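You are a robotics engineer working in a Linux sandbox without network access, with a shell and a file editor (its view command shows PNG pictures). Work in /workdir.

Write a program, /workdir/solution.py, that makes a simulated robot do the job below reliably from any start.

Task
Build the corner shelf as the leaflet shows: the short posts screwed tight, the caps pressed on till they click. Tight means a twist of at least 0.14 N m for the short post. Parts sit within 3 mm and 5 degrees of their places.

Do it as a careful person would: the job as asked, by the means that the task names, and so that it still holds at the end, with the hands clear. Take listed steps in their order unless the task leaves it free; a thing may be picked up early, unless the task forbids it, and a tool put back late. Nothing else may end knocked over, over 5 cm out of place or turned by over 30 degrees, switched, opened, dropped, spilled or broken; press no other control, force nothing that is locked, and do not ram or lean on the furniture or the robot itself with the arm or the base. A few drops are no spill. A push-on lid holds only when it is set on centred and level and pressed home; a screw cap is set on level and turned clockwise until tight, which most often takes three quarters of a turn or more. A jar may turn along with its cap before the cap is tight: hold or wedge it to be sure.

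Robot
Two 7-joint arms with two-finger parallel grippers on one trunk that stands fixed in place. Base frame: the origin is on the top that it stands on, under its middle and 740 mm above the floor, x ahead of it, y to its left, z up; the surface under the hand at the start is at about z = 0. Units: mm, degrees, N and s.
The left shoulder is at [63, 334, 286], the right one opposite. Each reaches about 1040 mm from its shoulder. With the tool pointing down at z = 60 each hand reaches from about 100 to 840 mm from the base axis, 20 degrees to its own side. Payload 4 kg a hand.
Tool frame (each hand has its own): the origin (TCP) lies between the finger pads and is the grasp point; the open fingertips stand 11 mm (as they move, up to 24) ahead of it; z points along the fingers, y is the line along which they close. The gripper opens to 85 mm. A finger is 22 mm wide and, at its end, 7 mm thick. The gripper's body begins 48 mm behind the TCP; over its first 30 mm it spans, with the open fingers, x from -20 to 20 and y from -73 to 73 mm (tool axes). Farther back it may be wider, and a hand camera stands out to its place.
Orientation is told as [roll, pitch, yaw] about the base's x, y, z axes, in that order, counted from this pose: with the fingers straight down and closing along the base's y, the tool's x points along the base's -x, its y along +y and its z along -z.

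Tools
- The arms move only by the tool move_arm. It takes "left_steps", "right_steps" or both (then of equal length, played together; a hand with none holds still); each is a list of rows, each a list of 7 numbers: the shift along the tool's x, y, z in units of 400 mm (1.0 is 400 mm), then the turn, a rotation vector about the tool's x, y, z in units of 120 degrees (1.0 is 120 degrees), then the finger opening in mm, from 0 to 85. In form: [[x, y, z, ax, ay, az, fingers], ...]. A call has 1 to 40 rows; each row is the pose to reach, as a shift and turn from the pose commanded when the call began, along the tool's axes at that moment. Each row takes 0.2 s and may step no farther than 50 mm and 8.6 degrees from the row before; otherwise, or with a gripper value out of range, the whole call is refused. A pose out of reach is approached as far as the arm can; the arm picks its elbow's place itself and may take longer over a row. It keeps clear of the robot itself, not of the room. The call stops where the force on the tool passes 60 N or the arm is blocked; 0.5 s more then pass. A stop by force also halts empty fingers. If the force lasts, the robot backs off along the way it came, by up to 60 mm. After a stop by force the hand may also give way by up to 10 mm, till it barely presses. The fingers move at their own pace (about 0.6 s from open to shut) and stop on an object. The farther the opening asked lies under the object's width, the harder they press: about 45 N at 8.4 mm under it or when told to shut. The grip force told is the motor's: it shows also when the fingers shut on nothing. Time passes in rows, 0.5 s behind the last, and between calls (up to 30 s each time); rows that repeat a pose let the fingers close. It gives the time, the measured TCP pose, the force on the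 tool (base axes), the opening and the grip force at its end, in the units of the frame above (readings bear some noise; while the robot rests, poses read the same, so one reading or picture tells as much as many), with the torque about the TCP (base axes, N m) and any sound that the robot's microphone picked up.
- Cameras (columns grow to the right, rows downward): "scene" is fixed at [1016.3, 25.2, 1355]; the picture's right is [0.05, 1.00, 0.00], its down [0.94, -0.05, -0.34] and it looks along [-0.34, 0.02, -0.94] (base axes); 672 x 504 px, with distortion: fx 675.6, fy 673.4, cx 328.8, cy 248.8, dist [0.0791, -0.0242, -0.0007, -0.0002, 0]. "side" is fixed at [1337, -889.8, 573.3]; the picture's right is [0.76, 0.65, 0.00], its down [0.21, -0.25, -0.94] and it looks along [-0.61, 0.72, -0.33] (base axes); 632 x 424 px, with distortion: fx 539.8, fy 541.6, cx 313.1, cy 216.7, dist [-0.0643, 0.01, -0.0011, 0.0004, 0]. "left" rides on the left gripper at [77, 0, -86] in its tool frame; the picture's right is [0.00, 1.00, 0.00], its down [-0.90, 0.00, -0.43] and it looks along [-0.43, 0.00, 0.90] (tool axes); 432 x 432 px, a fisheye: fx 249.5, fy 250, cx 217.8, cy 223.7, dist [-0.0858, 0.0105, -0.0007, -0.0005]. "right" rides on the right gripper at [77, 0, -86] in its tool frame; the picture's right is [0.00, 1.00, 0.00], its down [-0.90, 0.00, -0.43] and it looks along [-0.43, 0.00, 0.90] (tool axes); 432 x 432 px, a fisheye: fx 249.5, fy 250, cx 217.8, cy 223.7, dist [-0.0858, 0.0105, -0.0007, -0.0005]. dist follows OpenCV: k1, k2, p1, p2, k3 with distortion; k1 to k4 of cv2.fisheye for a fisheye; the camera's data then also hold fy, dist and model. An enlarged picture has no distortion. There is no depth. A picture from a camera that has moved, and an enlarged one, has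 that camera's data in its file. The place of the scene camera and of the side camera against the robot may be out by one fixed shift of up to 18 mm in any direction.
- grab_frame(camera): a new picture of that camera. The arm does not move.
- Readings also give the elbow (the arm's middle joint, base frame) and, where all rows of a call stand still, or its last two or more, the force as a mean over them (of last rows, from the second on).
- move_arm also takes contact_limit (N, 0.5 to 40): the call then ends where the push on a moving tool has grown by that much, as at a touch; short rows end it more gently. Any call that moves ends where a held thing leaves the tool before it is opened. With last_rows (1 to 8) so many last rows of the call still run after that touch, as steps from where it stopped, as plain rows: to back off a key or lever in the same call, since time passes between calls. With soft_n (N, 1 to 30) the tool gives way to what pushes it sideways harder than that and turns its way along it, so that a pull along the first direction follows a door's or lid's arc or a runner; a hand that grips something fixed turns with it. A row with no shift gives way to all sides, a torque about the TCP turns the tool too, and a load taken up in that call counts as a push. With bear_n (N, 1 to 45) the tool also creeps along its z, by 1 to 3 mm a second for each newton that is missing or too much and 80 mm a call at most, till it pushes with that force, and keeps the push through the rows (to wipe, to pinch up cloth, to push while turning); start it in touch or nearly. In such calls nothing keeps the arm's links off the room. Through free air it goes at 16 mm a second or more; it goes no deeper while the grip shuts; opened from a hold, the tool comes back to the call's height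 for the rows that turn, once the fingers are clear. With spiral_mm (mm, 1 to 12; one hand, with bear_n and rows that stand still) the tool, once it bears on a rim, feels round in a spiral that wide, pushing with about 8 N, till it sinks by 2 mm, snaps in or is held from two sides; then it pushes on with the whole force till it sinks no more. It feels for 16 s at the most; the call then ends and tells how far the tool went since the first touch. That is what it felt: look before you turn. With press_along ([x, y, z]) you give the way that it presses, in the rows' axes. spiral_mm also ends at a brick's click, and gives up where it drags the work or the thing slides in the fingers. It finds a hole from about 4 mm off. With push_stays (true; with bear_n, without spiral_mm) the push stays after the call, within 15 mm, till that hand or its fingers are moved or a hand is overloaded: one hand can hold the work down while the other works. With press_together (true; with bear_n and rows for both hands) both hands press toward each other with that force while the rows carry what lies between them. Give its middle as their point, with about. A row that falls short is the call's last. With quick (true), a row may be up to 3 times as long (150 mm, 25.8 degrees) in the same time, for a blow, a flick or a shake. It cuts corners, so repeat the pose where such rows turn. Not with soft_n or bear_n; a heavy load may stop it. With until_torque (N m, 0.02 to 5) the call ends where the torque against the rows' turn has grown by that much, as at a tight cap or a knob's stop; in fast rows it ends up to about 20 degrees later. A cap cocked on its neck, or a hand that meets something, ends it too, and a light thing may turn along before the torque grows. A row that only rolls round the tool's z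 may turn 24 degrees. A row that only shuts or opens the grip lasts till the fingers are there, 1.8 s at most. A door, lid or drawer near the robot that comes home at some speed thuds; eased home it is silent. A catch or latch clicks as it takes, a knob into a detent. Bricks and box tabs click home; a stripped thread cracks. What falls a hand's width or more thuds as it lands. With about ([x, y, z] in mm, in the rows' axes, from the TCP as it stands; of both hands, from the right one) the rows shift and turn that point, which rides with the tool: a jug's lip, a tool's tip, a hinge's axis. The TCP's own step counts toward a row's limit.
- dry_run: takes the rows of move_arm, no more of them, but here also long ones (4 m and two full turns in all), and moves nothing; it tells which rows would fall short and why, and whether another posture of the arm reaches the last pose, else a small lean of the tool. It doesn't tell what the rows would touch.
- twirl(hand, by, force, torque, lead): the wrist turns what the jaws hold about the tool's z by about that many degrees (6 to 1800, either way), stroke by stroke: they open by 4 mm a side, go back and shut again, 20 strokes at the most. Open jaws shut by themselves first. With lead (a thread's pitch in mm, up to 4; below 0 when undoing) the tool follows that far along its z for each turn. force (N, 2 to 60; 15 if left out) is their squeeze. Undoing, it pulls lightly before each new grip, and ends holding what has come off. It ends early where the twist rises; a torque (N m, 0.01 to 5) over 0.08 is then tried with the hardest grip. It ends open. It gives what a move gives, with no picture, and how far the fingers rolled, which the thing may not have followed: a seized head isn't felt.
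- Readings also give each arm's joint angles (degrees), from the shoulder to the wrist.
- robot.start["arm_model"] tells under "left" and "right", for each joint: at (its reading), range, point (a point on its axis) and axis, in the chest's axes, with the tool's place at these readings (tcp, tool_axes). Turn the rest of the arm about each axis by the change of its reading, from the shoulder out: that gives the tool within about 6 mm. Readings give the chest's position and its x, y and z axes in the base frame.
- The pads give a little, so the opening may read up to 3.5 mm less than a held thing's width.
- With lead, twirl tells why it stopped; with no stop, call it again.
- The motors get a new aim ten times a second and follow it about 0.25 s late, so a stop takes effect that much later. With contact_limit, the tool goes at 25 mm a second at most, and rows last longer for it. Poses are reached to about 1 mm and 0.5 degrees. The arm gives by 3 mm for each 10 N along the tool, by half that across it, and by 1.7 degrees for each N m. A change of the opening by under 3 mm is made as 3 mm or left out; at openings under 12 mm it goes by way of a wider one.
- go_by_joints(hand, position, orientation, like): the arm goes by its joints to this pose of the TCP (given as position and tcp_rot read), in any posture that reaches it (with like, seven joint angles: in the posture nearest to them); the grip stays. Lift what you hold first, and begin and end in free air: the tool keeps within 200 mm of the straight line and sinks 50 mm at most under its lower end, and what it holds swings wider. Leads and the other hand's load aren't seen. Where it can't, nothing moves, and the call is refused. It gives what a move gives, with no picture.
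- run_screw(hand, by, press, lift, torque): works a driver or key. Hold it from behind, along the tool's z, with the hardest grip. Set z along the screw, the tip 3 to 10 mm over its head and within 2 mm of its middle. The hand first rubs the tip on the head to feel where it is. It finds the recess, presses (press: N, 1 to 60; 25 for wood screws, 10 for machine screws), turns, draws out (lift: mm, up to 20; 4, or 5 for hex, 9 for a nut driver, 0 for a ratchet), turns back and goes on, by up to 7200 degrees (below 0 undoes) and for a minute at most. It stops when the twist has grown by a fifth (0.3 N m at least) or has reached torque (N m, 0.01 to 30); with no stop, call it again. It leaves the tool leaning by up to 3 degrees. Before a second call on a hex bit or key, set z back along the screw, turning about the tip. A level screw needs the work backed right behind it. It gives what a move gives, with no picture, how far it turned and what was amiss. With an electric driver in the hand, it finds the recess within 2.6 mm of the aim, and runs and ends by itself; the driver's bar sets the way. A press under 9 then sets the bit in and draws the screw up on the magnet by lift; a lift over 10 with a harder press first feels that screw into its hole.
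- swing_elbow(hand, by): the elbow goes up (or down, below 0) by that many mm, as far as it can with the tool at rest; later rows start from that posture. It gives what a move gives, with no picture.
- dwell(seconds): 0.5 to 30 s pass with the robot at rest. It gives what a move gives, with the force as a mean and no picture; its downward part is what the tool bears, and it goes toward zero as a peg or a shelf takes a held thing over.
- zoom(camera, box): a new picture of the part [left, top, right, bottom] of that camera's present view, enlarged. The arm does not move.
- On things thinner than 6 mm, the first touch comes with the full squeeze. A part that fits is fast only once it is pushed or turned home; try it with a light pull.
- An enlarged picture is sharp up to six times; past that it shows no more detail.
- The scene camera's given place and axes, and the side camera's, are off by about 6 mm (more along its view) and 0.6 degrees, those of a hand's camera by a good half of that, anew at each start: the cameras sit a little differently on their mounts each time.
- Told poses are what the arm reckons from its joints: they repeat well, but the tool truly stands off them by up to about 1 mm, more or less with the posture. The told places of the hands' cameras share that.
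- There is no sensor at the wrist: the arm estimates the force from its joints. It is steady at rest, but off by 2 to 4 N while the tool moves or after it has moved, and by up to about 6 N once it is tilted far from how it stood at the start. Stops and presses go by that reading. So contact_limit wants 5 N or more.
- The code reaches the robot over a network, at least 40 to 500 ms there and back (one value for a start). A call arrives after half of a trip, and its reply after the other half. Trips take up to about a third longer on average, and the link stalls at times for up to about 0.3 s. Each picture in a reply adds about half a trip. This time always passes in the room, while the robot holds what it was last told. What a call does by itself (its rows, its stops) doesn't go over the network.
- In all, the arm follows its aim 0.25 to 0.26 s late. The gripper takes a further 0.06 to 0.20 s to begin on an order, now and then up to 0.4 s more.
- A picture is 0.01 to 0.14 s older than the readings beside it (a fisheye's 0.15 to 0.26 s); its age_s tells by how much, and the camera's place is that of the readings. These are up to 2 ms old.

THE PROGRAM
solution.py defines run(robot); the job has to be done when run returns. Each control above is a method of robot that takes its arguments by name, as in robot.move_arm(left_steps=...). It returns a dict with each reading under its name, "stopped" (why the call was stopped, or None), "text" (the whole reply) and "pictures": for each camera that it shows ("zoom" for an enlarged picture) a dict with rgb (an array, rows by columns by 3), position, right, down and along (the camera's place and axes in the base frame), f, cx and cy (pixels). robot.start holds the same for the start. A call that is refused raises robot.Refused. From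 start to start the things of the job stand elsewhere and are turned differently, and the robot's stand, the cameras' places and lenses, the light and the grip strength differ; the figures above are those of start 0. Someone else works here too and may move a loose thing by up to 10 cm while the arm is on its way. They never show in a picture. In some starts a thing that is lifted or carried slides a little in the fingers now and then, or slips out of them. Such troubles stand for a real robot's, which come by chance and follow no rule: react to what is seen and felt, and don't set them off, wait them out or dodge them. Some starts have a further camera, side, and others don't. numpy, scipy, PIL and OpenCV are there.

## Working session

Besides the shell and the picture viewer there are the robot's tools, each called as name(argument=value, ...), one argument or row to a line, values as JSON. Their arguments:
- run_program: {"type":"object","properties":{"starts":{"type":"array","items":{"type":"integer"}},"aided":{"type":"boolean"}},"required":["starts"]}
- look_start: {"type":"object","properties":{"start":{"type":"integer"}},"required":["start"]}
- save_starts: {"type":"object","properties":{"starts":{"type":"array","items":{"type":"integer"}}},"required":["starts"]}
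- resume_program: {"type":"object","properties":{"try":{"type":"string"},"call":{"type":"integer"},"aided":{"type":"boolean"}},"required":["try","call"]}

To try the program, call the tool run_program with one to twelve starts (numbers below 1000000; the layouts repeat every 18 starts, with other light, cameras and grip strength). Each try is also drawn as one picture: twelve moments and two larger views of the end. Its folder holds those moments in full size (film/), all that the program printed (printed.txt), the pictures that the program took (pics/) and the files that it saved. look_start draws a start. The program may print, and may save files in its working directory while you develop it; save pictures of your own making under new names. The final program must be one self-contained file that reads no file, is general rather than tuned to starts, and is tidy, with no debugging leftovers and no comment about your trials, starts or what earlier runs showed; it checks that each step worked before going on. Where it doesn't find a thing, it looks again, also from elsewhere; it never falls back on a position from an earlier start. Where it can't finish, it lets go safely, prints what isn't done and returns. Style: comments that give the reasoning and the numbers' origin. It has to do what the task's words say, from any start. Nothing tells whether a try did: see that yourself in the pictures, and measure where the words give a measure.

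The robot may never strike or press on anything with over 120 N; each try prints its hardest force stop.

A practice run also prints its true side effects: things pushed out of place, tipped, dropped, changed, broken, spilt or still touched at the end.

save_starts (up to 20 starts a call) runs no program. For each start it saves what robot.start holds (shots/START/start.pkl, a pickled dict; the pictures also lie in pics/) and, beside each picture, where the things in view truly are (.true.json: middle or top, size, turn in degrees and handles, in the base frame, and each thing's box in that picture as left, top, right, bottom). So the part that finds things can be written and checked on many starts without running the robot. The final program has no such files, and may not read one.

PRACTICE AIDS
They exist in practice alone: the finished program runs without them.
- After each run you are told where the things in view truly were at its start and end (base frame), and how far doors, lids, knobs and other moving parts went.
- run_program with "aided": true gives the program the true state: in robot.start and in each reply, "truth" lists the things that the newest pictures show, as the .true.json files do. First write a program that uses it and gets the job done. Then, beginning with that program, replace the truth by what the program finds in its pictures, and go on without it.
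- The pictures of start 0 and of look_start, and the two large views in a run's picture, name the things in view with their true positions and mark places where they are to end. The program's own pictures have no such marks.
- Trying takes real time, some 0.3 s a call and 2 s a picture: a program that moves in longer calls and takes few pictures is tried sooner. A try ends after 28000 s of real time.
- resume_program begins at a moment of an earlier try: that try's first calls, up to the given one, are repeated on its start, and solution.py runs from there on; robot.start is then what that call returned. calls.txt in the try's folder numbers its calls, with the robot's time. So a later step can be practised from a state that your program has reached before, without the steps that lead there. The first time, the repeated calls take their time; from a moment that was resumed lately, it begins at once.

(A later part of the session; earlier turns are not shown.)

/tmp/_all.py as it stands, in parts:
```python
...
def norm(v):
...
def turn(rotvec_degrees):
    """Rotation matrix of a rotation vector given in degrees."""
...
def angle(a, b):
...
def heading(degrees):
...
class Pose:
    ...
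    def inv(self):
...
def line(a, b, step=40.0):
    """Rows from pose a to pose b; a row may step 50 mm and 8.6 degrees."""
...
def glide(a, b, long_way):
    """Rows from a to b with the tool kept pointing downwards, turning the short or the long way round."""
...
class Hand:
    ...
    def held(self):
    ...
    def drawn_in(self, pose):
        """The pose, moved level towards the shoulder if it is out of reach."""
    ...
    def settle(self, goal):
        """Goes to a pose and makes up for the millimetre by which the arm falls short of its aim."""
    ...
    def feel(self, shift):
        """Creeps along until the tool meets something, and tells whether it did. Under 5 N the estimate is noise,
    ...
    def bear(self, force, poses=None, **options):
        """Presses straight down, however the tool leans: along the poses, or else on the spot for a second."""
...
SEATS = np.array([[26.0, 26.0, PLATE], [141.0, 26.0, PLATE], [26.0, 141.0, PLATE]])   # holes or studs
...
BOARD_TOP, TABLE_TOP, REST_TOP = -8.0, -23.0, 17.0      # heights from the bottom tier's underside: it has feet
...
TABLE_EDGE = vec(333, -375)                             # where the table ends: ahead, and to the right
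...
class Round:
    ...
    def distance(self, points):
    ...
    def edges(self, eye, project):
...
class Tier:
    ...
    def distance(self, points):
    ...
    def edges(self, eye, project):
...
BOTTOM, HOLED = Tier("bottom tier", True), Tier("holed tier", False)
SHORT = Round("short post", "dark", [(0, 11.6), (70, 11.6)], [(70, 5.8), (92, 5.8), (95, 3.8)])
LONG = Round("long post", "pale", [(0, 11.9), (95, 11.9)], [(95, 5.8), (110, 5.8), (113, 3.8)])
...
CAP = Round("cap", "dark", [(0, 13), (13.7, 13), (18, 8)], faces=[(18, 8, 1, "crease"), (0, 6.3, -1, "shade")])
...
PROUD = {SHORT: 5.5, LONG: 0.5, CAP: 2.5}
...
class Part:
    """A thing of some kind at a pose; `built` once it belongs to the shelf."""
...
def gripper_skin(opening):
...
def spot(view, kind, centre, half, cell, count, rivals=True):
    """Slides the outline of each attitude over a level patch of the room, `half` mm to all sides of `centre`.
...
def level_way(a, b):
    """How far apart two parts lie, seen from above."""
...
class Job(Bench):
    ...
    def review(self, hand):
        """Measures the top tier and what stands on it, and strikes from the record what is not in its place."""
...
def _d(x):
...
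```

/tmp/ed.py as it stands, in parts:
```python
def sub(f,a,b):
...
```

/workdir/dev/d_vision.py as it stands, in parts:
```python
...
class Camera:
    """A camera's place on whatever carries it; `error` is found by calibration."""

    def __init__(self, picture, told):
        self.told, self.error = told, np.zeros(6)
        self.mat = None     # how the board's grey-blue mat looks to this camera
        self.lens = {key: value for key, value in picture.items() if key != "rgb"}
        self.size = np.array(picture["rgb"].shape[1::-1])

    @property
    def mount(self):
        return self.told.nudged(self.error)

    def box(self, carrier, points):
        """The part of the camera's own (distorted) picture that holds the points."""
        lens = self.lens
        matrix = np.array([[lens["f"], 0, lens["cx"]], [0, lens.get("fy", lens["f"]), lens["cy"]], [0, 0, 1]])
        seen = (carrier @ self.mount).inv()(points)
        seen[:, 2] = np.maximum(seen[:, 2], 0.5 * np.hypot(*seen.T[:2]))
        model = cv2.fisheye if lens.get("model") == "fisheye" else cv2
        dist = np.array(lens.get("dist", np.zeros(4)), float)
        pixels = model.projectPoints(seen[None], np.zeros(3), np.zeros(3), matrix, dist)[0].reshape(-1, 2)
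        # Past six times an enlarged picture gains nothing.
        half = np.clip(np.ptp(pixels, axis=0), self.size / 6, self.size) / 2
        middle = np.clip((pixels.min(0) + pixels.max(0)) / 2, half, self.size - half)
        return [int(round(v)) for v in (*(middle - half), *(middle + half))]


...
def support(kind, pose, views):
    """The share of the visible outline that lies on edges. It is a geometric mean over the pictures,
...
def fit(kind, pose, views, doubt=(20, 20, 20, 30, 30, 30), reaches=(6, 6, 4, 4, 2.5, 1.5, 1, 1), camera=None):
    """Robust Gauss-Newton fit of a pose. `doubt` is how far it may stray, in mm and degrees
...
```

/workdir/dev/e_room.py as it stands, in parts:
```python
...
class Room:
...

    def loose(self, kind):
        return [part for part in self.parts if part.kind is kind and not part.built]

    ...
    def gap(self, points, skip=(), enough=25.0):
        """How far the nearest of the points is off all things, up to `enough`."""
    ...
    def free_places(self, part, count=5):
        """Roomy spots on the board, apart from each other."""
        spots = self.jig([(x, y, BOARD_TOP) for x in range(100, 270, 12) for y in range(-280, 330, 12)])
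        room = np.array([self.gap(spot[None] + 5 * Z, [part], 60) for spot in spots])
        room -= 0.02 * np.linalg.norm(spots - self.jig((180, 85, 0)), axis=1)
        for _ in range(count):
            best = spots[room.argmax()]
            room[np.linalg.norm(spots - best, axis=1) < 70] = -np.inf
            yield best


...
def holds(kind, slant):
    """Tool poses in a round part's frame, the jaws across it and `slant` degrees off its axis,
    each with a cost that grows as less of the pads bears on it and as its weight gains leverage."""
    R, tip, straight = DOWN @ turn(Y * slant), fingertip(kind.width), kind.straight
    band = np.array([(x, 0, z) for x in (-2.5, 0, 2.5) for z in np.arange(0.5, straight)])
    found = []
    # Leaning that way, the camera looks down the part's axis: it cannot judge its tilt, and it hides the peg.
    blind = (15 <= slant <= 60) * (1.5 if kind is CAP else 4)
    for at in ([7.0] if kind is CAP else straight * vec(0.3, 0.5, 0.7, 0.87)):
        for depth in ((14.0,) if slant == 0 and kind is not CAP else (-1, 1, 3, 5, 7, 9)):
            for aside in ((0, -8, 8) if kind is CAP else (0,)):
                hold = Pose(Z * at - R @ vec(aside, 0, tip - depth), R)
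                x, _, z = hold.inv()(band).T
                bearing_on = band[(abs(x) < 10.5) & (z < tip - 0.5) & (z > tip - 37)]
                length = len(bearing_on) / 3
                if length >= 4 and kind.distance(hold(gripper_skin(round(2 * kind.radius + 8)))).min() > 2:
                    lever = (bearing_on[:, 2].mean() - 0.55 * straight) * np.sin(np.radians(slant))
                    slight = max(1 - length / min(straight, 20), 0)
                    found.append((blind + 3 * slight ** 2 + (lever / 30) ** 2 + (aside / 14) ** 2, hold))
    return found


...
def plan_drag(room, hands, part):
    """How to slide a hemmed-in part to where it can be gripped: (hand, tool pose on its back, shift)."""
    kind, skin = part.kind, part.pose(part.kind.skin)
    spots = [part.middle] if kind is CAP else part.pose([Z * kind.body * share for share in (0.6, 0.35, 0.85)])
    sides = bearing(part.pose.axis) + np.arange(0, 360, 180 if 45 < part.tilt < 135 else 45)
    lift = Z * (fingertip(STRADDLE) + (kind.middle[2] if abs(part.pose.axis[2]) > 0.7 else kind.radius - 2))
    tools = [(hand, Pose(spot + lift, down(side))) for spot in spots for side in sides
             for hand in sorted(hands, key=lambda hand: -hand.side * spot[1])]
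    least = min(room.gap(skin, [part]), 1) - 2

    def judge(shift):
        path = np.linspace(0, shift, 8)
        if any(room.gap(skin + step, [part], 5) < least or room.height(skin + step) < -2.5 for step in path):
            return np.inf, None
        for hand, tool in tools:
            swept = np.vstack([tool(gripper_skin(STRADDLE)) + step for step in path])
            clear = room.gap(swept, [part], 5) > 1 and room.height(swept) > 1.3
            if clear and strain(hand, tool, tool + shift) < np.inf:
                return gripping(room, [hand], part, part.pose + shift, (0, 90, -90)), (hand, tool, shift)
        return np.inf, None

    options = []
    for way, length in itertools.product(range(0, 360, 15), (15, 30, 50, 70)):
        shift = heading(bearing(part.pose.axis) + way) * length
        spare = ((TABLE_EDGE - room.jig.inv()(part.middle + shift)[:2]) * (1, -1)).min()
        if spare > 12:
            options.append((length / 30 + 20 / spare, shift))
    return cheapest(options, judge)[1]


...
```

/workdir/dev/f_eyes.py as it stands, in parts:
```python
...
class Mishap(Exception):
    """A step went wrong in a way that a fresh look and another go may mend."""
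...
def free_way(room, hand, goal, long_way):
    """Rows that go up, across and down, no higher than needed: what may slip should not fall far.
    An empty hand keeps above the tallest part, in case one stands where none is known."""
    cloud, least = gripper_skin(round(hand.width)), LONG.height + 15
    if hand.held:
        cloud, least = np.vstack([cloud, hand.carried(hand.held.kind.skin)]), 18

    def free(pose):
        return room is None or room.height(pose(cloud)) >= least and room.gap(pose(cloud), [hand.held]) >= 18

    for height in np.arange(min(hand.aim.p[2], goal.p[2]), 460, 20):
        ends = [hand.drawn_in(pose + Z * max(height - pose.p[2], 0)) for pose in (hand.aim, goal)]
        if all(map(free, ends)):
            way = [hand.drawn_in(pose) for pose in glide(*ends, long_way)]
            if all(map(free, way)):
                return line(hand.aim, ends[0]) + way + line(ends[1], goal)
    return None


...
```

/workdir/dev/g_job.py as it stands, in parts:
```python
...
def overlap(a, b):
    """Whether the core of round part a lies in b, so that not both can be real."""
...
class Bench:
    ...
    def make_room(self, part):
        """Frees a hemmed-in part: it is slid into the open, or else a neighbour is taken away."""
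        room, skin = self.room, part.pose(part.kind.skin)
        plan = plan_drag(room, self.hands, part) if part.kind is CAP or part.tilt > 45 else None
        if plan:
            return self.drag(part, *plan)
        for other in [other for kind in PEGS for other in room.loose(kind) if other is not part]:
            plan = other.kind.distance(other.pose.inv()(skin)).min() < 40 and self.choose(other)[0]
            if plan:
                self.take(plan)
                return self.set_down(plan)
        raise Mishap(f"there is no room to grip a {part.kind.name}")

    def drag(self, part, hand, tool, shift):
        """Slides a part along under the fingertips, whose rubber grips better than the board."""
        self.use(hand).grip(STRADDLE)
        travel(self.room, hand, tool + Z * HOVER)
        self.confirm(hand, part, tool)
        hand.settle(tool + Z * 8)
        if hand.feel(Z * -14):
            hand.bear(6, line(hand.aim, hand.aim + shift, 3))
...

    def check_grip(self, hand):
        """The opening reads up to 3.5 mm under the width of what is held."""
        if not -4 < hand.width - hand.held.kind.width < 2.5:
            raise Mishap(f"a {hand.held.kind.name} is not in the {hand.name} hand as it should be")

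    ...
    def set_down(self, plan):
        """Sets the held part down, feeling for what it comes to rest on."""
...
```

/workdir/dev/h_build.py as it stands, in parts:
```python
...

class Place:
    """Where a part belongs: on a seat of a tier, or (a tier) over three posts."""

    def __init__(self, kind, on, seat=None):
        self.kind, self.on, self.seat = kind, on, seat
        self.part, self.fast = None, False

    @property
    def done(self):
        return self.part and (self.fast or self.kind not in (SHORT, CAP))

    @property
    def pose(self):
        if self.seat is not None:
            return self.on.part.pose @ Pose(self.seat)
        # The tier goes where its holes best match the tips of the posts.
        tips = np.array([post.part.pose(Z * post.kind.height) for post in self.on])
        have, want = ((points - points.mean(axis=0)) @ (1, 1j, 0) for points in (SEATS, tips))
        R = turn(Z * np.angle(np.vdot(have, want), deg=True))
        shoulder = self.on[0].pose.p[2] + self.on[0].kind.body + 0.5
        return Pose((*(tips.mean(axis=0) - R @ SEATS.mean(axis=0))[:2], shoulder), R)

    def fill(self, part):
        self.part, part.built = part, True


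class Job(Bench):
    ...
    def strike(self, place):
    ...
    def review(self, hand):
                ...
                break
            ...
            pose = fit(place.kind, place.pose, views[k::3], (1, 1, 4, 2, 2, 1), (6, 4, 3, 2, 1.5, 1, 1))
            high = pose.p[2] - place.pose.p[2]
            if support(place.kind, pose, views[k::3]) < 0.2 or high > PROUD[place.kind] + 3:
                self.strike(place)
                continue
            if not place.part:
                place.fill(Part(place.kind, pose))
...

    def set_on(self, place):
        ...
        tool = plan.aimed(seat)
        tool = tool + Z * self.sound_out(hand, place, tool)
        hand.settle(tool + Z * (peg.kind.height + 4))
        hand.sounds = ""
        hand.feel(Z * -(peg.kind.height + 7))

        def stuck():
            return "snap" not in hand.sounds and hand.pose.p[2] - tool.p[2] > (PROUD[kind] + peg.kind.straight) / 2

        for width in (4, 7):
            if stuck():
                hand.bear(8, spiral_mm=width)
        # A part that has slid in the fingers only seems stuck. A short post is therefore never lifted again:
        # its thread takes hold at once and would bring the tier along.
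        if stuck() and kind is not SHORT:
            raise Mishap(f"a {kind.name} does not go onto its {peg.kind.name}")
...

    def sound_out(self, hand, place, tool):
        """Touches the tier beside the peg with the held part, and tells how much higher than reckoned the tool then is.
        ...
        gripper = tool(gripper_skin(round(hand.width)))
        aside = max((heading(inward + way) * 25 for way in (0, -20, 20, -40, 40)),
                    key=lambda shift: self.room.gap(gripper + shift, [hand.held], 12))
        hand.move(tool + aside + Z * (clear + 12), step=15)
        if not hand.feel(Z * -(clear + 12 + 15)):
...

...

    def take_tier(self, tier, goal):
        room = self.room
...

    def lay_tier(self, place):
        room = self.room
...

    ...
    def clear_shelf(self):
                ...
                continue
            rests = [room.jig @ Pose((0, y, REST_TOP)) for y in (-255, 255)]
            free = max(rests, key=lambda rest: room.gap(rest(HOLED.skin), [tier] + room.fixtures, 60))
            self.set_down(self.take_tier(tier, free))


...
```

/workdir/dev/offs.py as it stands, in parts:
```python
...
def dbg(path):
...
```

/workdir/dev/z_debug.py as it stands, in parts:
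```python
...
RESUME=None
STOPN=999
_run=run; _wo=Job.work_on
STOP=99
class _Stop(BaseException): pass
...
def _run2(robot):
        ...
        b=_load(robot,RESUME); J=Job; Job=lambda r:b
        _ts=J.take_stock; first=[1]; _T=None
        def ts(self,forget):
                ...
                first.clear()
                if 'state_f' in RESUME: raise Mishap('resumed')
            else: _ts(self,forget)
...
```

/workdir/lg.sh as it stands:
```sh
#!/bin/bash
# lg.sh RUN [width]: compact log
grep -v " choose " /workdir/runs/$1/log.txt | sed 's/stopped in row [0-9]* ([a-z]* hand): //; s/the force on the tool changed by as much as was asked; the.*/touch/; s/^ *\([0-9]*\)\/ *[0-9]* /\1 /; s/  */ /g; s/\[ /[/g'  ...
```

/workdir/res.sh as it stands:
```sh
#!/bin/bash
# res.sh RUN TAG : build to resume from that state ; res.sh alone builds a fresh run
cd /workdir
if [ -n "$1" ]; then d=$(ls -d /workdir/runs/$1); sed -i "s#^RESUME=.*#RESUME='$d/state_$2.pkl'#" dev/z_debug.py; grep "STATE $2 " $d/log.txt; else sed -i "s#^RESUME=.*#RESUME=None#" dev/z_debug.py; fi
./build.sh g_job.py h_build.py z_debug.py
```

View /tmp/m.png

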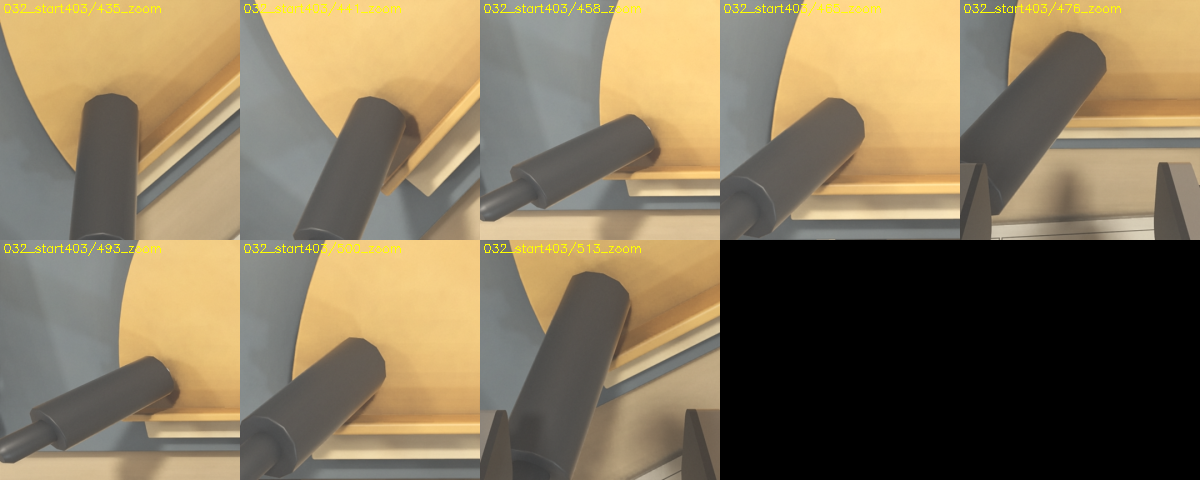

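```bash
cd /workdir; cat > /tmp/e1.py <<'E'
exec(open('/tmp/ed.py').read())
H='/workdir/dev/h_build.py'; G='/workdir/dev/g_job.py'; R='/workdir/dev/e_room.py'; F='/workdir/dev/f_eyes.py'
sub(H,'''        tool = tool + Z * self.sound_out(hand, place, tool)
        hand.settle(tool + Z * (peg.kind.height + 4))
        hand.sounds = ""
        hand.feel(Z * -(peg.kind.height + 7))

        def stuck():
            return "snap" not in hand.sounds and hand.pose.p[2] - tool.p[2] > (PROUD[kind] + peg.kind.straight) / 2

        for width in (4, 7):
            if stuck():
                hand.bear(8, spiral_mm=width)
''','''        high = self.sound_out(hand, place, tool)
        hand.settle(tool + Z * (high + peg.kind.height + 4))
        hand.sounds = ""
        hand.feel(Z * -(peg.kind.height + 7 + max(high, 0)))

        def stuck(allowance):
            above = hand.pose.p[2] - tool.p[2] - allowance
            return "snap" not in hand.sounds and above > (PROUD[kind] + peg.kind.straight) / 2

        # Feeling round does no harm to a part that is on, so no more than the cameras' usual error excuses it.
        for width in (4, 7):
            if stuck(min(high, 1.5)):
                hand.bear(8, spiral_mm=width)
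''')
sub(H,"if stuck() and kind is not SHORT:","if stuck(high) and kind is not SHORT:")
sub(H,'''        aside = max((heading(inward + way) * 25 for way in (0, -20, 20, -40, 40)),
                    key=lambda shift: self.room.gap(gripper + shift, [hand.held], 12))
''','''        gaps = {way: self.room.gap(gripper + heading(inward + way) * 25, [hand.held], 12) for way in range(-40, 41, 20)}
        way = max(sorted(gaps, key=abs), key=gaps.get)
        if gaps[way] < 4:
            return 0.0      # the hand would touch another post first
        aside = heading(inward + way) * 25
''')
# a part that stands askew
sub(H,'''            high = pose.p[2] - place.pose.p[2]
            if support(place.kind, pose, views[k::3]) < 0.2 or high > PROUD[place.kind] + 3:
                self.strike(place)
                continue
''','''            high, merit = pose.p[2] - place.pose.p[2], support(place.kind, pose, views[k::3])
            cocked = None if place.fast or place.kind is CAP else askew(place, views[k::3], merit)
            if merit < 0.2 or high > PROUD[place.kind] + 3 or cocked:
                self.strike(place)
                if cocked and not any(overlap(cocked, part) for part in room.loose(place.kind)):
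                    room.parts.append(cocked)
                continue
''')
sub(H,'''class Place:
''','''def askew(place, views, upright):
    """The post that leans on top of a place's peg, if the pictures show that more clearly than an upright one."""
    starts = [place.pose @ Pose(Z * 9, turn(heading(way) * 12)) for way in range(0, 360, 60)]
    poses = [fit(place.kind, start, views, (4, 4, 4, 10, 10, 1)) for start in starts]
    merit, pose = max(((support(place.kind, pose, views), pose) for pose in poses), key=lambda entry: entry[0])
    return Part(place.kind, pose) if merit > max(upright + 0.15, 0.42) and angle(pose.axis, Z) > 7 else None


class Place:
''')
# tier handling moves to the bench
between_src=open(H).read()
a=between_src.index("    def take_tier("); b=between_src.index("    def lay_tier(")
tt=between_src[a:b]
open(H,'w').write(between_src[:a]+between_src[b:])
sub(G,"    def check_grip(self, hand):",tt+"    def check_grip(self, hand):")
sub(H,'''            rests = [room.jig @ Pose((0, y, REST_TOP)) for y in (-255, 255)]
            free = max(rests, key''','''            free = max(room.rests, key''')
sub(R,'''    def loose(self, kind):''','''    @property
    def rests(self):
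        """Where the holed tiers lie in the kit."""
        return [self.jig @ Pose((0, y, REST_TOP)) for y in (-255, 255)]

    def spare(self, point):
        """How far a point is inside the table's edges, ahead and to the right."""
        return (TABLE_EDGE - self.jig.inv()(point)[:2]) * (1, -1)

    def loose(self, kind):''')
sub(R,"spare = ((TABLE_EDGE - room.jig.inv()(part.middle + shift)[:2]) * (1, -1)).min()","spare = room.spare(part.middle + shift).min()")
sub(R,'''        """Roomy spots on the board, apart from each other."""''','''        """Roomy spots on the board, apart from each other and well away from the table's edges."""''')
sub(R,"room = np.array([self.gap(spot[None] + 5 * Z, [part], 60) for spot in spots])","room = np.array([min(self.gap(spot[None] + 5 * Z, [part], 60), *self.spare(spot) / 2) for spot in spots])")
sub(R,'''                    found.append((blind + 3 * slight ** 2 + (lever / 30) ** 2 + (aside / 14) ** 2, hold))''',
'''                    # Tips that barely pass a post's axis may truly fall short of it, and would squeeze it out.
                    shallow = kind is not CAP and depth < 3
                    found.append((blind + shallow + 3 * slight ** 2 + (lever / 30) ** 2 + (aside / 14) ** 2, hold))''')
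sub(G,'''        """Frees a hemmed-in part: it is slid into the open, or else a neighbour is taken away."""''','''        """Frees a hemmed-in part: it is slid into the open, or else a neighbour or the tier over it is moved."""''')
sub(G,'''                return self.set_down(plan)
        raise Mishap(f"there is no room''','''                return self.set_down(plan)
        for tier in [tier for tier in room.loose(HOLED) if HOLED.distance(tier.pose.inv()(skin)).min() < 25]:
            # The rests bear a tier's centre of mass up to 38 mm from their middle, which lies 9 mm ahead of it.
            rest = min(room.rests, key=lambda rest: norm(rest.p - tier.pose.p))
            spots = [rest @ Pose(9 * X + 28 * heading(way)) for way in range(0, 360, 30)]
            best = max([tier.pose] + [spot for spot in spots if room.gap(spot(HOLED.skin) + 3 * Z, [tier]) > 2],
                       key=lambda spot: HOLED.distance(spot.inv()(skin + 20 * Z)).mean())
            if norm(best.p - tier.pose.p) > 10:
                return self.set_down(self.take_tier(tier, best))
        raise Mishap(f"there is no room''')
sub(F,'''    An empty hand keeps above the tallest part, in case one stands where none is known."""
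    cloud, least = gripper_skin(round(hand.width)), LONG.height + 15
    if hand.held:
        cloud, least = np.vstack([cloud, hand.carried(hand.held.kind.skin)]), 18
''','''    A held part leaves the table's edge before it is turned, for there a slip would be beyond mending.
    An empty hand keeps above the tallest part, in case one stands where none is known."""
    cloud, least, inward = gripper_skin(round(hand.width)), LONG.height + 15, 0 * Z
    if hand.held:
        cloud, least = np.vstack([cloud, hand.carried(hand.held.kind.skin)]), 18
        now, then = (room.spare((pose @ hand.carried)(hand.held.kind.middle)) for pose in (hand.aim, goal))
        inward = room.jig.R[:, :2] @ (np.maximum(np.minimum(then, 110) - now, 0) * (-1, 1))
''')
sub(F,'''        ends = [hand.drawn_in(pose + Z * max(height - pose.p[2], 0)) for pose in (hand.aim, goal)]
        if all(map(free, ends)):
            way = [hand.drawn_in(pose) for pose in glide(*ends, long_way)]
            if all(map(free, way)):
                return line(hand.aim, ends[0]) + way + line(ends[1], goal)
''','''        start, end = (hand.drawn_in(pose + Z * max(height - pose.p[2], 0)) for pose in (hand.aim, goal))
        if free(start) and free(end):
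            way = line(start, start + inward, 30) * bool(inward.any()) + glide(start + inward, end, long_way)
            way = [hand.drawn_in(pose) for pose in way]
            if all(map(free, way)):
                return line(hand.aim, start) + way + line(end, goal)
''')
E
python3 /tmp/e1.py; ./res.sh; awk 'length>120' dev/[b-h]_*.py; cat dev/offs.py; grep -n "^class Camera" -A60 dev/d_vision.py | head -100
```

```text
# offline: load a saved state with the present code
import sys,os,subprocess
os.chdir('/tmp')
src=''.join(open('/workdir/dev/'+f).read() for f in 'b_motion.py c_shapes.py d_vision.py d2_spot.py e_room.py f_eyes.py g_job.py h_build.py z_debug.py'.split())
open('/tmp/_all.py','w').write(src)
exec(compile(src,'/tmp/_all.py','exec'))
_LOG=sys.stdout
import pickle,glob
KN={k.name:k for k in (BOTTOM,HOLED,SHORT,LONG,CAP)}
def dbg(path):
    V,items=pickle.load(open(glob.glob('/workdir/runs/'+path+'*.pkl')[0],'rb')); out=[]
    for im,f,c,p,R,tp,tR,e,m in V:
        cam=Camera.__new__(Camera); cam.told,cam.error,cam.mat=Pose(tp,tR),e,m
        v=View.__new__(View); v.camera,v.f,v.centre,v.carrier=cam,f,c,Pose(p,R); v.raw=im[...,:3]; v.mat=m
        v.image=np.dstack([cv2.GaussianBlur(im[...,:3].astype(np.float32),(0,0),1.0),(im[...,3]>127).astype(np.float32)]); out.append(v)
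    return out,[Part(KN[n],Pose(p,R)) for n,p,R in items]
42:class Camera:
43-    """A camera's place on whatever carries it; `error` is found by calibration."""
44-
45-    def __init__(self, picture, told):
46-        self.told, self.error = told, np.zeros(6)
47-        self.mat = None     # how the board's grey-blue mat looks to this camera
48-        self.lens = {key: value for key, value in picture.items() if key != "rgb"}
49-        self.size = np.array(picture["rgb"].shape[1::-1])
50-
51-    @property
52-    def mount(self):
53-        return self.told.nudged(self.error)
54-
55-    def box(self, carrier, points):
56-        """The part of the camera's own (distorted) picture that holds the points."""
57-        lens = self.lens
58-        matrix = np.array([[lens["f"], 0, lens["cx"]], [0, lens.get("fy", lens["f"]), lens["cy"]], [0, 0, 1]])
59-        seen = (carrier @ self.mount).inv()(points)
60-        seen[:, 2] = np.maximum(seen[:, 2], 0.5 * np.hypot(*seen.T[:2]))
61-        model = cv2.fisheye if lens.get("model") == "fisheye" else cv2
62-        dist = np.array(lens.get("dist", np.zeros(4)), float)
63-        pixels = model.projectPoints(seen[None], np.zeros(3), np.zeros(3), matrix, dist)[0].reshape(-1, 2)
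64-        # Past six times an enlarged picture gains nothing.
65-        half = np.clip(np.ptp(pixels, axis=0), self.size / 6, self.size) / 2
66-        middle = np.clip((pixels.min(0) + pixels.max(0)) / 2, half, self.size - half)
67-        return [int(round(v)) for v in (*(middle - half), *(middle + half))]
68-
69-
70-class View:
71-    """An enlarged (pinhole) picture. A fourth channel is 0 where the hand hides the scene."""
72-
73-    def __init__(self, picture, camera, carrier, opening=None):
74-        self.camera, self.carrier, self.mat = camera, carrier, camera.mat
75-        self.f, self.centre = picture["f"], vec(picture["cx"], picture["cy"])
76-        rgb = cv2.GaussianBlur(picture["rgb"].astype(np.float32), (0, 0), 1.0)
77-        self.image = np.dstack([rgb, np.ones_like(rgb[..., 0])])
78-        if opening is not None:
79-            for low, high, _ in gripper_boxes(opening)[:13]:
80-                self.hide(carrier(corners(np.subtract(low, 1.5), np.add(high, 1.5))))
81-
82-    @property
83-    def pose(self):
84-        return self.carrier @ self.camera.mount
85-
86-    def pixels(self, seen):
87-        return seen[..., :2] / np.maximum(seen[..., 2:], 5) * self.f + self.centre
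88-
89-    def project(self, points):
90-        return self.pixels(self.pose.inv()(points))
91-
92-    def hide(self, points):
93-        """Marks what a convex thing covers as unknown."""
94-        pixels = self.project(points)
95-        known = self.image[..., 3].copy()
96-        cv2.fillConvexPoly(known, pixels[hull(pixels)].astype(np.int32), 0)
97-        self.image[..., 3] = known
98-
99-    def without(self, parts):
100-        """A copy in which these parts count as unknown, since they may hide others."""
101-        view = copy.copy(self)
102-        view.image = self.image.copy()
```

```bash
cd /workdir; cat > /tmp/t.py <<'E'
exec(open('/workdir/dev/offs.py').read())
import time,json,random
class PL: pass
fs=sorted(glob.glob('/workdir/runs/031*/dbg/*review.pkl')+glob.glob('/workdir/runs/027*/dbg/*review.pkl')); random.seed(1); random.shuffle(fs)
res=[]; t=time.time()
for f in fs[:130]:
    V,parts=dbg(f[len('/workdir/runs/'):-4]); V=V[-6:]
    if len(V)<6: continue
    base=[p for p in parts if p.kind is BOTTOM][0]
    tiers=[p for p in parts if isinstance(p.kind,Tier) and level_way(p,base)<10]; top=max(tiers,key=lambda p:p.pose.p[2])
    if len(tiers)>2: continue
    kind=(SHORT,LONG)[len(tiers)-1]
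    for k in range(3):
        pl=PL(); pl.kind=kind; pl.pose=top.pose@Pose(SEATS[k])
        pose=fit(kind,pl.pose,V[k::3],(1,1,4,2,2,1),(6,4,3,2,1.5,1,1)); m=support(kind,pose,V[k::3])
        a=askew(pl,V[k::3],m); res.append(m)
        if a: print('FALSE',f,k,m,_d(a))
print(len(res),(time.time()-t)/len(res),np.histogram(res,[0,.1,.2,.3,.5,1.01])[0])
E
python3 /tmp/t.py; grep STATE runs/033_start40[23]/log.txt
```

```text
291 0.26836816715620637 [ 97   0   0  22 172]
runs/033_start402/log.txt:  211/ 229 STATE c133 call 133
runs/033_start402/log.txt:  440/ 673 STATE c192 call 192
runs/033_start402/log.txt:  670/1056 STATE c251 call 251
runs/033_start403/log.txt:  218/ 240 STATE c141 call 141
runs/033_start403/log.txt:  488/ 701 STATE c231 call 231
runs/033_start403/log.txt:  725/1076 STATE c294 call 294
```

```bash
cd /workdir; python3 - <<'E'
s=open('/workdir/dev/z_debug.py').read()
s=s.replace("STOPN=999\n","STOPN=999\nSYNC=False\n")
s=s.replace("        _ts=J.take_stock;","        if SYNC:\n            for h in b.hands: h.reply=robot.start; h.aim=h.pose; h.opening=min(h.width,85.0)\n        _ts=J.take_stock;")
s=s.replace("if 'state_f' in RESUME:","if 'state_f' in RESUME or SYNC:")
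open('/workdir/dev/z_debug.py','w').write(s)
E
./res.sh 033_start403 c294; sed -i 's/^STOP=99/STOP=4/; s/^SYNC=False/SYNC=True/' solution.py
```

```text
  725/1076 STATE c294 call 294
```

resume_program(
  try="032_start403",
  call=394,
  aided=true,
)

```text
start 403: the program ran to its end; ended at 1510 s after 363 calls; force stops 0; side effects: none; picture: runs/039_start403/film.png
truly, at the start (base frame, mm): holed tier middle [450.0, -190.0, 53.0], turned 90.0 degrees; holed tier middle [450.0, 320.0, 53.0], turned 90.0 degrees; long post middle [600.0, 270.0, 72.0], turned 90.0 degrees; long post middle [600.0, 335.0, 72.0], turned 90.0 degrees; long post middle [600.0, 400.0, 72.0], turned 90.0 degrees; short post middle [487.0, -55.0, 27.0], turned 95.0 degrees; post cap middle [513.0, -130.0, 24.0], turned -173.0 degrees; short post middle [616.0, -279.0, 27.0], turned 162.0 degrees; post cap middle [677.0, 244.0, 9.0], turned 153.0 degrees; short post middle [705.0, 83.0, 12.0], turned 91.0 degrees; post cap middle [548.0, 191.0, 24.0], turned 46.0 degrees; seat cover middle [288.0, 669.0, 58.0], its own corners [[418.0, 786.0, 59.0], [170.0, 791.0, 59.0], [163.0, 559.0, 59.0], [411.0, 554.0, 59.0]], 100% lying open; stool seat board middle [290.0, 670.0, 49.0], turned 180.0 degrees; corner shelf leaflet middle [193.0, 54.0, 133.0], turned 93.0 degrees; studded bottom tier middle [450.0, 65.0, 32.0], turned 90.0 degrees; oak moulding middle [-20.0, 590.0, 60.0], turned -180.0 degrees
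truly, at the end (base frame, mm): holed tier middle [450.0, -190.0, 53.0], turned 90.0 degrees; holed tier middle [450.0, 320.0, 53.0], turned 90.0 degrees; long post middle [600.0, 270.0, 72.0], turned 90.0 degrees; long post middle [600.0, 335.0, 72.0], turned 90.0 degrees; long post middle [600.0, 400.0, 72.0], turned 90.0 degrees; short post middle [378.0, 142.0, 81.0], turned -74.0 degrees; post cap middle [513.0, -130.0, 24.0], turned -173.0 degrees; short post middle [505.0, 5.0, 80.0], turned -103.0 degrees; post cap middle [677.0, 244.0, 9.0], turned 153.0 degrees; short post middle [390.0, 5.0, 80.0], turned 15.0 degrees; post cap middle [548.0, 191.0, 24.0], turned 45.0 degrees; seat cover middle [288.0, 669.0, 58.0], its own corners [[418.0, 786.0, 59.0], [170.0, 791.0, 59.0], [163.0, 559.0, 59.0], [411.0, 554.0, 59.0]], 100% lying open; stool seat board middle [290.0, 670.0, 49.0], turned 180.0 degrees
Not done: short post, holed tier, long post, long post, long post, holed tier, cap, cap, cap. Last trouble: a short post is no longer where it was
```

```bash
cd /workdir; ./lg.sh $(ls runs | tail -1) 210 | tail -45; ./res.sh 033_start402 c251; sed -i 's/^STOP=99/STOP=5/; s/^SYNC=False/SYNC=True/' solution.py
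```

```text
1152 review [left] => None s0.15 s0.29[390.4 120.1 42.8] s0.29[390.5 119.9 42. ] s0.42[390.8 120. 42.2] s0.18 #14 (15s)
1177 inspect [[600.3 400. 14.9], 45.00] => [L[600.5 400.3 71.9] t0 b-108] #15 (14s)
1188 inspect [[600.3 335. 14.9], 45.00] => [L[600.8 335.1 71.9] t0 b-128] #16 (12s)
1199 inspect [[600.4 270. 14.9], 45.00] => [L[600.9 270. 72. ] t0 b89] #17 (12s)
1210 inspect [[677.7 242.9 14.9], 45.00] => [C[677.8 244.5 9.7] t0 b19] #18 (10s)
1220 inspect [[551.7 188.9 14.9], 45.00] => [C[549.1 191.1 24.4] t0 b31] #19 (10s)
1236 inspect [[516. -129.1 14.9], 45.00] => [C[512.9 -130.6 24.4] t0 b-11] #20 (13s)
1254 inspect [[349.7 154.9 14.9], 45.00] => [] #21 (16s)
1264 inspect [[437.7 50.2 31.9], 75] => [] #22 (12s)
1264 survey [short post] => None [H[436.9 306.8 48.3] t0 b0, H[438.4 -203.7 51.2] t1 b0, L[600.5 400.3 71.9] t0 b-108, L[600.8 335.1 71.9] t0 b-128, L[600.9 270. 72. ] t0 b89, C[677.8 244.5 9.7] t0 b19, C[549.1
1264 STATE c504 call 504
1264 === WORK 3 short post
1278 inspect [[384.8 131.6 31.9], 25] => [] #23 (13s)
1278 set_on [short post] => RAISED (14s)
1278 TROUBLE Mishap('a short post is no longer where it was') 
1278 STATE f512 call 512
1294 survey_tiers [] => None [H[436.9 306.8 48.4] t0 b0, H[438.4 -203.7 51.2] t0 b0] #24 (5s)
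1294 clear_shelf [] => None (0s)
1309 review [left] => None s0.15 s0.29[390.1 120.7 41.5] s0.28[390.3 120.2 41.4] s0.43[390.6 120.2 41.9] s0.18 #25 (16s)
1334 inspect [[383.2 130.4 31.9], 45.00] => [] #26 (15s)
1347 inspect [[683.7 238.9 14.9], 45.00] => [C[677.8 244.6 9.7] t0 b-35] #27 (12s)
1360 inspect [[349.7 154.9 14.9], 45.00] => [] #28 (12s)
1371 inspect [[437.5 50.2 31.9], 75] => [] #29 (13s)
1371 survey [short post] => None [L[600.5 400.3 71.9] t0 b-108, L[600.8 335.1 71.9] t0 b-128, L[600.9 270. 72. ] t0 b89, C[549.1 191.1 24.4] t0 b31, C[512.9 -130.6 24.4] t0 b-11, H[436.9 306.8 48.4] t0 b0, H[43
1371 STATE c573 call 573
1371 === WORK 3 short post
1386 inspect [[388.8 127.4 31.9], 25] => [] #30 (15s)
1386 set_on [short post] => RAISED (15s)
1386 TROUBLE Mishap('a short post is no longer where it was') 
1386 STATE f581 call 581
1402 survey_tiers [] => None [H[436.9 306.8 48.3] t0 b0, H[438.4 -203.8 51. ] t1 b0] #31 (5s)
1402 clear_shelf [] => None (0s)
1417 review [left] => None s0.15 s0.29[390.3 120.5 42.3] s0.27[390.6 120. 41.8] s0.44[390.8 120. 42.2] s0.17 #32 (15s)
1442 inspect [[383.3 130.7 31.9], 45.00] => [] #33 (14s)
1455 inspect [[681.7 240.9 14.9], 45.00] => [C[678. 244.7 9.7] t0 b-41] #34 (12s)
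1469 inspect [[349.7 154.9 14.9], 45.00] => [] #35 (12s)
1480 inspect [[437.6 50.3 31.9], 75] => [] #36 (13s)
1480 survey [short post] => None [L[600.5 400.3 71.9] t0 b-108, L[600.8 335.1 71.9] t0 b-128, L[600.9 270. 72. ] t0 b89, C[549.1 191.1 24.4] t0 b31, C[512.9 -130.6 24.4] t0 b-11, H[436.9 306.8 48.3] t0 b0, H[43
1480 STATE c642 call 642
1480 === WORK 3 short post
1494 inspect [[385.3 131.2 31.9], 25] => [] #37 (13s)
1494 set_on [short post] => RAISED (13s)
1494 TROUBLE Mishap('a short post is no longer where it was') 
1494 STATE f650 call 650
1510 END
  670/1056 STATE c251 call 251
```

resume_program(
  try="032_start402",
  call=351,
  aided=true,
)

```text
start 402: the program ran to its end; ended at 1784 s after 475 calls; force stops 0; side effects: none; picture: runs/040_start402/film.png
truly, at the start (base frame, mm): holed tier middle [450.0, -290.0, 53.0], turned 90.0 degrees; holed tier middle [450.0, 220.0, 53.0], turned 90.0 degrees; long post middle [600.0, 170.0, 72.0], turned 90.0 degrees; long post middle [600.0, 235.0, 72.0], turned 90.0 degrees; long post middle [600.0, 300.0, 72.0], turned 90.0 degrees; short post middle [683.0, -201.0, 15.0], turned -57.0 degrees; post cap middle [535.0, -393.0, 24.0], turned -132.0 degrees; short post middle [646.0, -428.0, 27.0], turned 88.0 degrees; post cap middle [685.0, -105.0, 9.0], turned -160.0 degrees; short post middle [562.0, -163.0, 27.0], turned 142.0 degrees; post cap middle [554.0, 167.0, 24.0], turned -52.0 degrees; studded bottom tier middle [450.0, -35.0, 32.0], turned 90.0 degrees; corner shelf kit board middle [495.0, -35.0, 20.0], turned 90.0 degrees; corner shelf leaflet middle [194.0, -37.0, 133.0], turned 92.0 degrees
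truly, at the end (base frame, mm): holed tier middle [450.0, -291.0, 53.0], turned 90.0 degrees; holed tier middle [451.0, -36.0, 115.0], turned 90.0 degrees; long post middle [600.0, 170.0, 72.0], turned 90.0 degrees; long post middle [600.0, 235.0, 72.0], turned 90.0 degrees; long post middle [600.0, 300.0, 72.0], turned 90.0 degrees; short post middle [391.0, -94.0, 80.0], turned -44.0 degrees; post cap middle [535.0, -393.0, 24.0], turned -132.0 degrees; short post middle [391.0, 21.0, 80.0], turned 131.0 degrees; post cap middle [685.0, -105.0, 9.0], turned -160.0 degrees; short post middle [506.0, -94.0, 80.0], turned -52.0 degrees; post cap middle [554.0, 167.0, 24.0], turned -52.0 degrees; corner shelf leaflet middle [194.0, -37.0, 133.0], turned 92.0 degrees; studded bottom tier middle [450.0, -35.0, 32.0], turned 90.0 degrees; corner shelf kit board middle [495.0, -35.0, 20.0], turned 90.0 degrees
```

```bash
cd /workdir; ./lg.sh $(ls runs | tail -1) 210 | grep -v " inspect " | tail -50
```

```text
1671 play right {'contact_limit': 10} 6 goal [440.2 -116.3 59. ] at [440.3 -116.7 58.8] F [-0.4 0.2 1.2] w 18.8 T [-1.5 0.2 0. ] stop: | stops so far: 1
1671 approach [right, B[438.1 -47.5 31.9] t0 b1, P[439.5 -116.9 58.8] lean0 cam2, 19.00] => None b0.5 #39 (19s)
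1672 play right {} 1 goal [440.2 -116.3 59. ] at [440.2 -116.8 58.6] F [-0.1 0.2 1.6] w 4.8 T [-1.4 1.5 0. ] stop: | stops so far: 1
1673 play right {} 1 goal [437.1 -117.5 58.6] at [437.6 -118.2 58.9] F [2.5 0.7 1.9] w 4.8 T [-2.2 3. -1.7] stop: | stops so far: 1
1675 play right {} 1 goal [436.7 -116.7 58.3] at [437.1 -118. 58.6] F [1.9 -0.8 3.4] w 4.8 T [-2.3 -0.7 -1.3] stop: | stops so far: 1
1676 play right {} 1 goal [436.7 -116.2 58.3] at [437.1 -118. 58.6] F [1.9 -1. 3.1] w 4.8 T [-1.3 -0.1 -0.5] stop: | stops so far: 1
1677 play right {} 1 goal [436.7 -116.2 58.3] at [436.6 -117. 58.3] F [0.6 0.4 -0.2] w 18.8 T [-0.2 0.6 0.3] stop: | stops so far: 1
1679 play right {} 5 goal [436.6 -117. 103.3] at [436.1 -116.9 103.5] F [-0.7 -0.5 -1.8] w 18.8 T [1. 0.7 -2.3] stop: | stops so far: 1
1679 square_up [] => True (37s)
1683 play right {} 16 goal [450. -450. 390.] at [450.1 -451.3 388.7] F [-0.7 1.2 -0.6] w 18.8 T [-2.3 0.3 -0.8] stop: | stops so far: 1
1688 play left {} 15 goal [358.4 24.3 257. ] at [358.6 23.8 257.1] F [-1.2 1.7 -0.7] w 39.2 T [-1.2 -1.4 2.1] stop: | stops so far: 1
1694 play left {} 7 goal [358.4 -124.2 257. ] at [357.9 -124.4 256.2] F [1. 1.9 -1.4] w 39.2 T [-2.2 1.3 1.4] stop: | stops so far: 1
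1695 review [left] => None b0.30[368.7 -116.2 22.9] b0.85[364.4 -120.8 23. ] s0.63[390. -94.1 33.2] s0.46[505.2 -93.9 32.9] s0.66[390. 20.3 32.9] #40 (14s)
1695 square_up [] => False (0s)
1702 play left {} 10 goal [367.3 147.6 283.8] at [368.1 147.5 283.8] F [0. -2.4 0.3] w 39.2 T [4. -4.2 1.4] stop: | stops so far: 1
1706 play left {} 8 goal [367.3 319.9 283.8] at [368.2 320.3 284.2] F [-0.3 -1. -1.9] w 39.2 T [2.5 -3.1 0.9] stop: | stops so far: 1
1708 inspect_tier [[445.5 235.6 49.6], [40.7 20.7]] => H[446. 235.3 48.9] t0 b-0 #41 (11s)
1712 play left {} 1 goal [367.3 319.9 283.8] at [368.3 319.9 284.1] F [-0.4 -1.1 -1.9] w 19.2 T [2.8 -3.1 0.7] stop: | stops so far: 1
1716 play left {} 11 goal [445.7 165.8 120.8] at [446.3 165.2 119.8] F [-1.5 -0.8 0. ] w 19.2 T [1.5 -4.2 2.2] stop: | stops so far: 1
1721 play left {} 4 goal [445.4 165.4 97.8] at [445.8 165.4 97.3] F [-0.1 0.4 2.2] w 19.2 T [0.8 -2.6 2.1] stop: | stops so far: 1
1722 play left {} 1 goal [445. 165.4 98.3] at [446. 165.3 98.2] F [0.7 0.6 0.3] w 19.2 T [1.1 -1.3 1.5] stop: | stops so far: 1
1724 play left {} 1 goal [444.3 165.6 97.9] at [444.6 164.9 97.4] F [-0.5 0.7 -1. ] w 19.2 T [1. -2.7 2.1] stop: | stops so far: 1
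1726 play left {'contact_limit': 10} 6 goal [444.4 165.6 75.9] at [444.9 165.6 75.8] F [0.2 0.2 0.5] w 19.2 T [1. -1.4 2.2] stop: | stops so far: 1
1726 approach [left, H[445.7 234.9 48.9] t0 b-0, P[445.7 165.8 75.8] lean0 cam-0, 19.00] => None h0.6 TRUE-h [13.3 13.1 4.1] t0 y90.0 #42 (14s)
1727 play left {} 1 goal [444.4 165.6 75.9] at [444.8 165.5 75.9] F [-0.5 0.3 1.6] w 4.8 T [1.5 -1.3 2.4] stop: | stops so far: 1
1729 play left {} 4 goal [444.8 165.5 115.9] at [445.5 165.1 115.4] F [-0.6 0.7 -3.9] w 4.8 T [-1. -2.5 0. ] stop: | stops so far: 1
1729 take [left P[444.4 165.6 75.9] lean0 cam-0 -> P[436.4 -118.2 138.3] lean0 cam0 open 19/19] => None (4.8, array([16.5, 29.3, -8.7, 107.8, 5.6, 43.1, -27.4])) (20s)
1733 play left {} 13 goal [435.9 -118.1 188.4] at [434.5 -118.7 187.3] F [-0.9 -0.7 -2.6] w 4.8 T [0.7 -2.2 1.4] stop: | stops so far: 1
1734 look_in_hand [left] => None st 0.12 0.12 wide 0.71 SLID | t1->0 shift [-0.2 -0.5 -0.5] | TRUE-h [1.2 0.3 -0.8] t0 y90.0 #43 (6s)
1739 play left {} 4 goal [436.1 -117.9 168. ] at [435.2 -118.2 166.4] F [0.3 -0.9 -1.2] w 4.8 T [1.5 -1. 1.6] stop: | stops so far: 1
1740 play left {} 1 goal [436.9 -117.6 169.7] at [436.3 -118.3 168.7] F [-0.5 -0.9 -3.3] w 4.8 T [1.3 -1.8 0.2] stop: | stops so far: 1
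1741 play left {} 1 goal [436.7 -117.2 169. ] at [435.5 -117.6 167.4] F [0. 0.8 -1. ] w 4.8 T [0.2 -0.9 0.1] stop: | stops so far: 1
1745 play left {'contact_limit': 5} 24 goal [436.7 -117.2 135. ] at [435.2 -117.7 146.4] F [0.3 0.3 -3. ] w 4.8 T [-1.4 0.2 1.6] stop: touch
1745 feel -34.0 went -22.6 True
1747 look_in_hand [left] => None st 0.15 0.14 wide 0.62 SLID | t0->3 shift [-0.4 -0.2 -3.2] | TRUE-h [2.1 0.4 -2.2] t3 y90.0 #44 (9s)
1751 play left {} 5 goal [435.9 -117.4 196.6] at [436.8 -117.2 197.2] F [0. 0.3 -5.5] w 4.8 T [-0.6 -1.1 -0.2] stop: | stops so far: 1
1753 play left {} 3 goal [435.4 -118.4 188.6] at [435.3 -118.4 187.8] F [0. -0.3 -1.9] w 4.8 T [0.9 -0.9 1.3] stop: | stops so far: 1
1754 look_in_hand [left] => None st 0.62 0.64 wide 0.69 | t0->0 shift [-0.1 -0.1 -0.2] | TRUE-h [2. 0.7 -3.1] t1 y90.0 #45 (6s)
1759 play left {} 4 goal [435.4 -118.3 168.5] at [435.3 -118. 167.6] F [0.4 0.1 -0.5] w 4.8 T [-0.2 0. 2.1] stop: | stops so far: 1
1760 play left {} 1 goal [435.6 -118.7 169.3] at [435.3 -118.5 168.5] F [0.2 1.3 -1. ] w 4.8 T [-1.8 0.2 1.3] stop: | stops so far: 1
1765 play left {'contact_limit': 5} 24 goal [435.6 -118.7 135.3] at [435. -119.1 141.9] F [-0.2 1.8 0. ] w 5.2 T [-1.6 -3.3 2.2] stop: touch
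1765 feel -34.0 went -27.4 True
1767 look_in_hand [left] => None st 0.57 0.57 wide 0.62 | t0->0 shift [0. -0.1 -0.1] | TRUE-h [1.8 0.4 -2.5] t1 y90.0 #46 (10s)
1770 play left {} 1 goal [435. -119.1 141.9] at [435.4 -118.8 141.9] F [0.3 -0.3 -1.3] w 18.8 T [1.8 -2.7 0.7] stop: | stops so far: 1
1772 play left {} 4 goal [433.3 -120.4 186.8] at [433.6 -120. 187.8] F [-1.9 1.3 -3.3] w 18.8 T [-0.2 -3.8 -0.8] stop: | stops so far: 1
1772 let_go [left] => None (6s)
1775 play left {} 8 goal [358. -124.7 342.3] at [358.6 -125.1 341.9] F [0. 0.8 -0.8] w 18.8 T [0.4 -2.8 0.2] stop: | stops so far: 1
1781 play left {} 7 goal [358. 23.8 342.3] at [358.1 23.8 342.1] F [0.9 -1.4 -2. ] w 18.8 T [3.3 -0.8 2.3] stop: | stops so far: 1
1782 review [left] => None l0.00 l0.00 l0.00 l0.00 l0.01 #47 (14s)
1782 STOPPED
```

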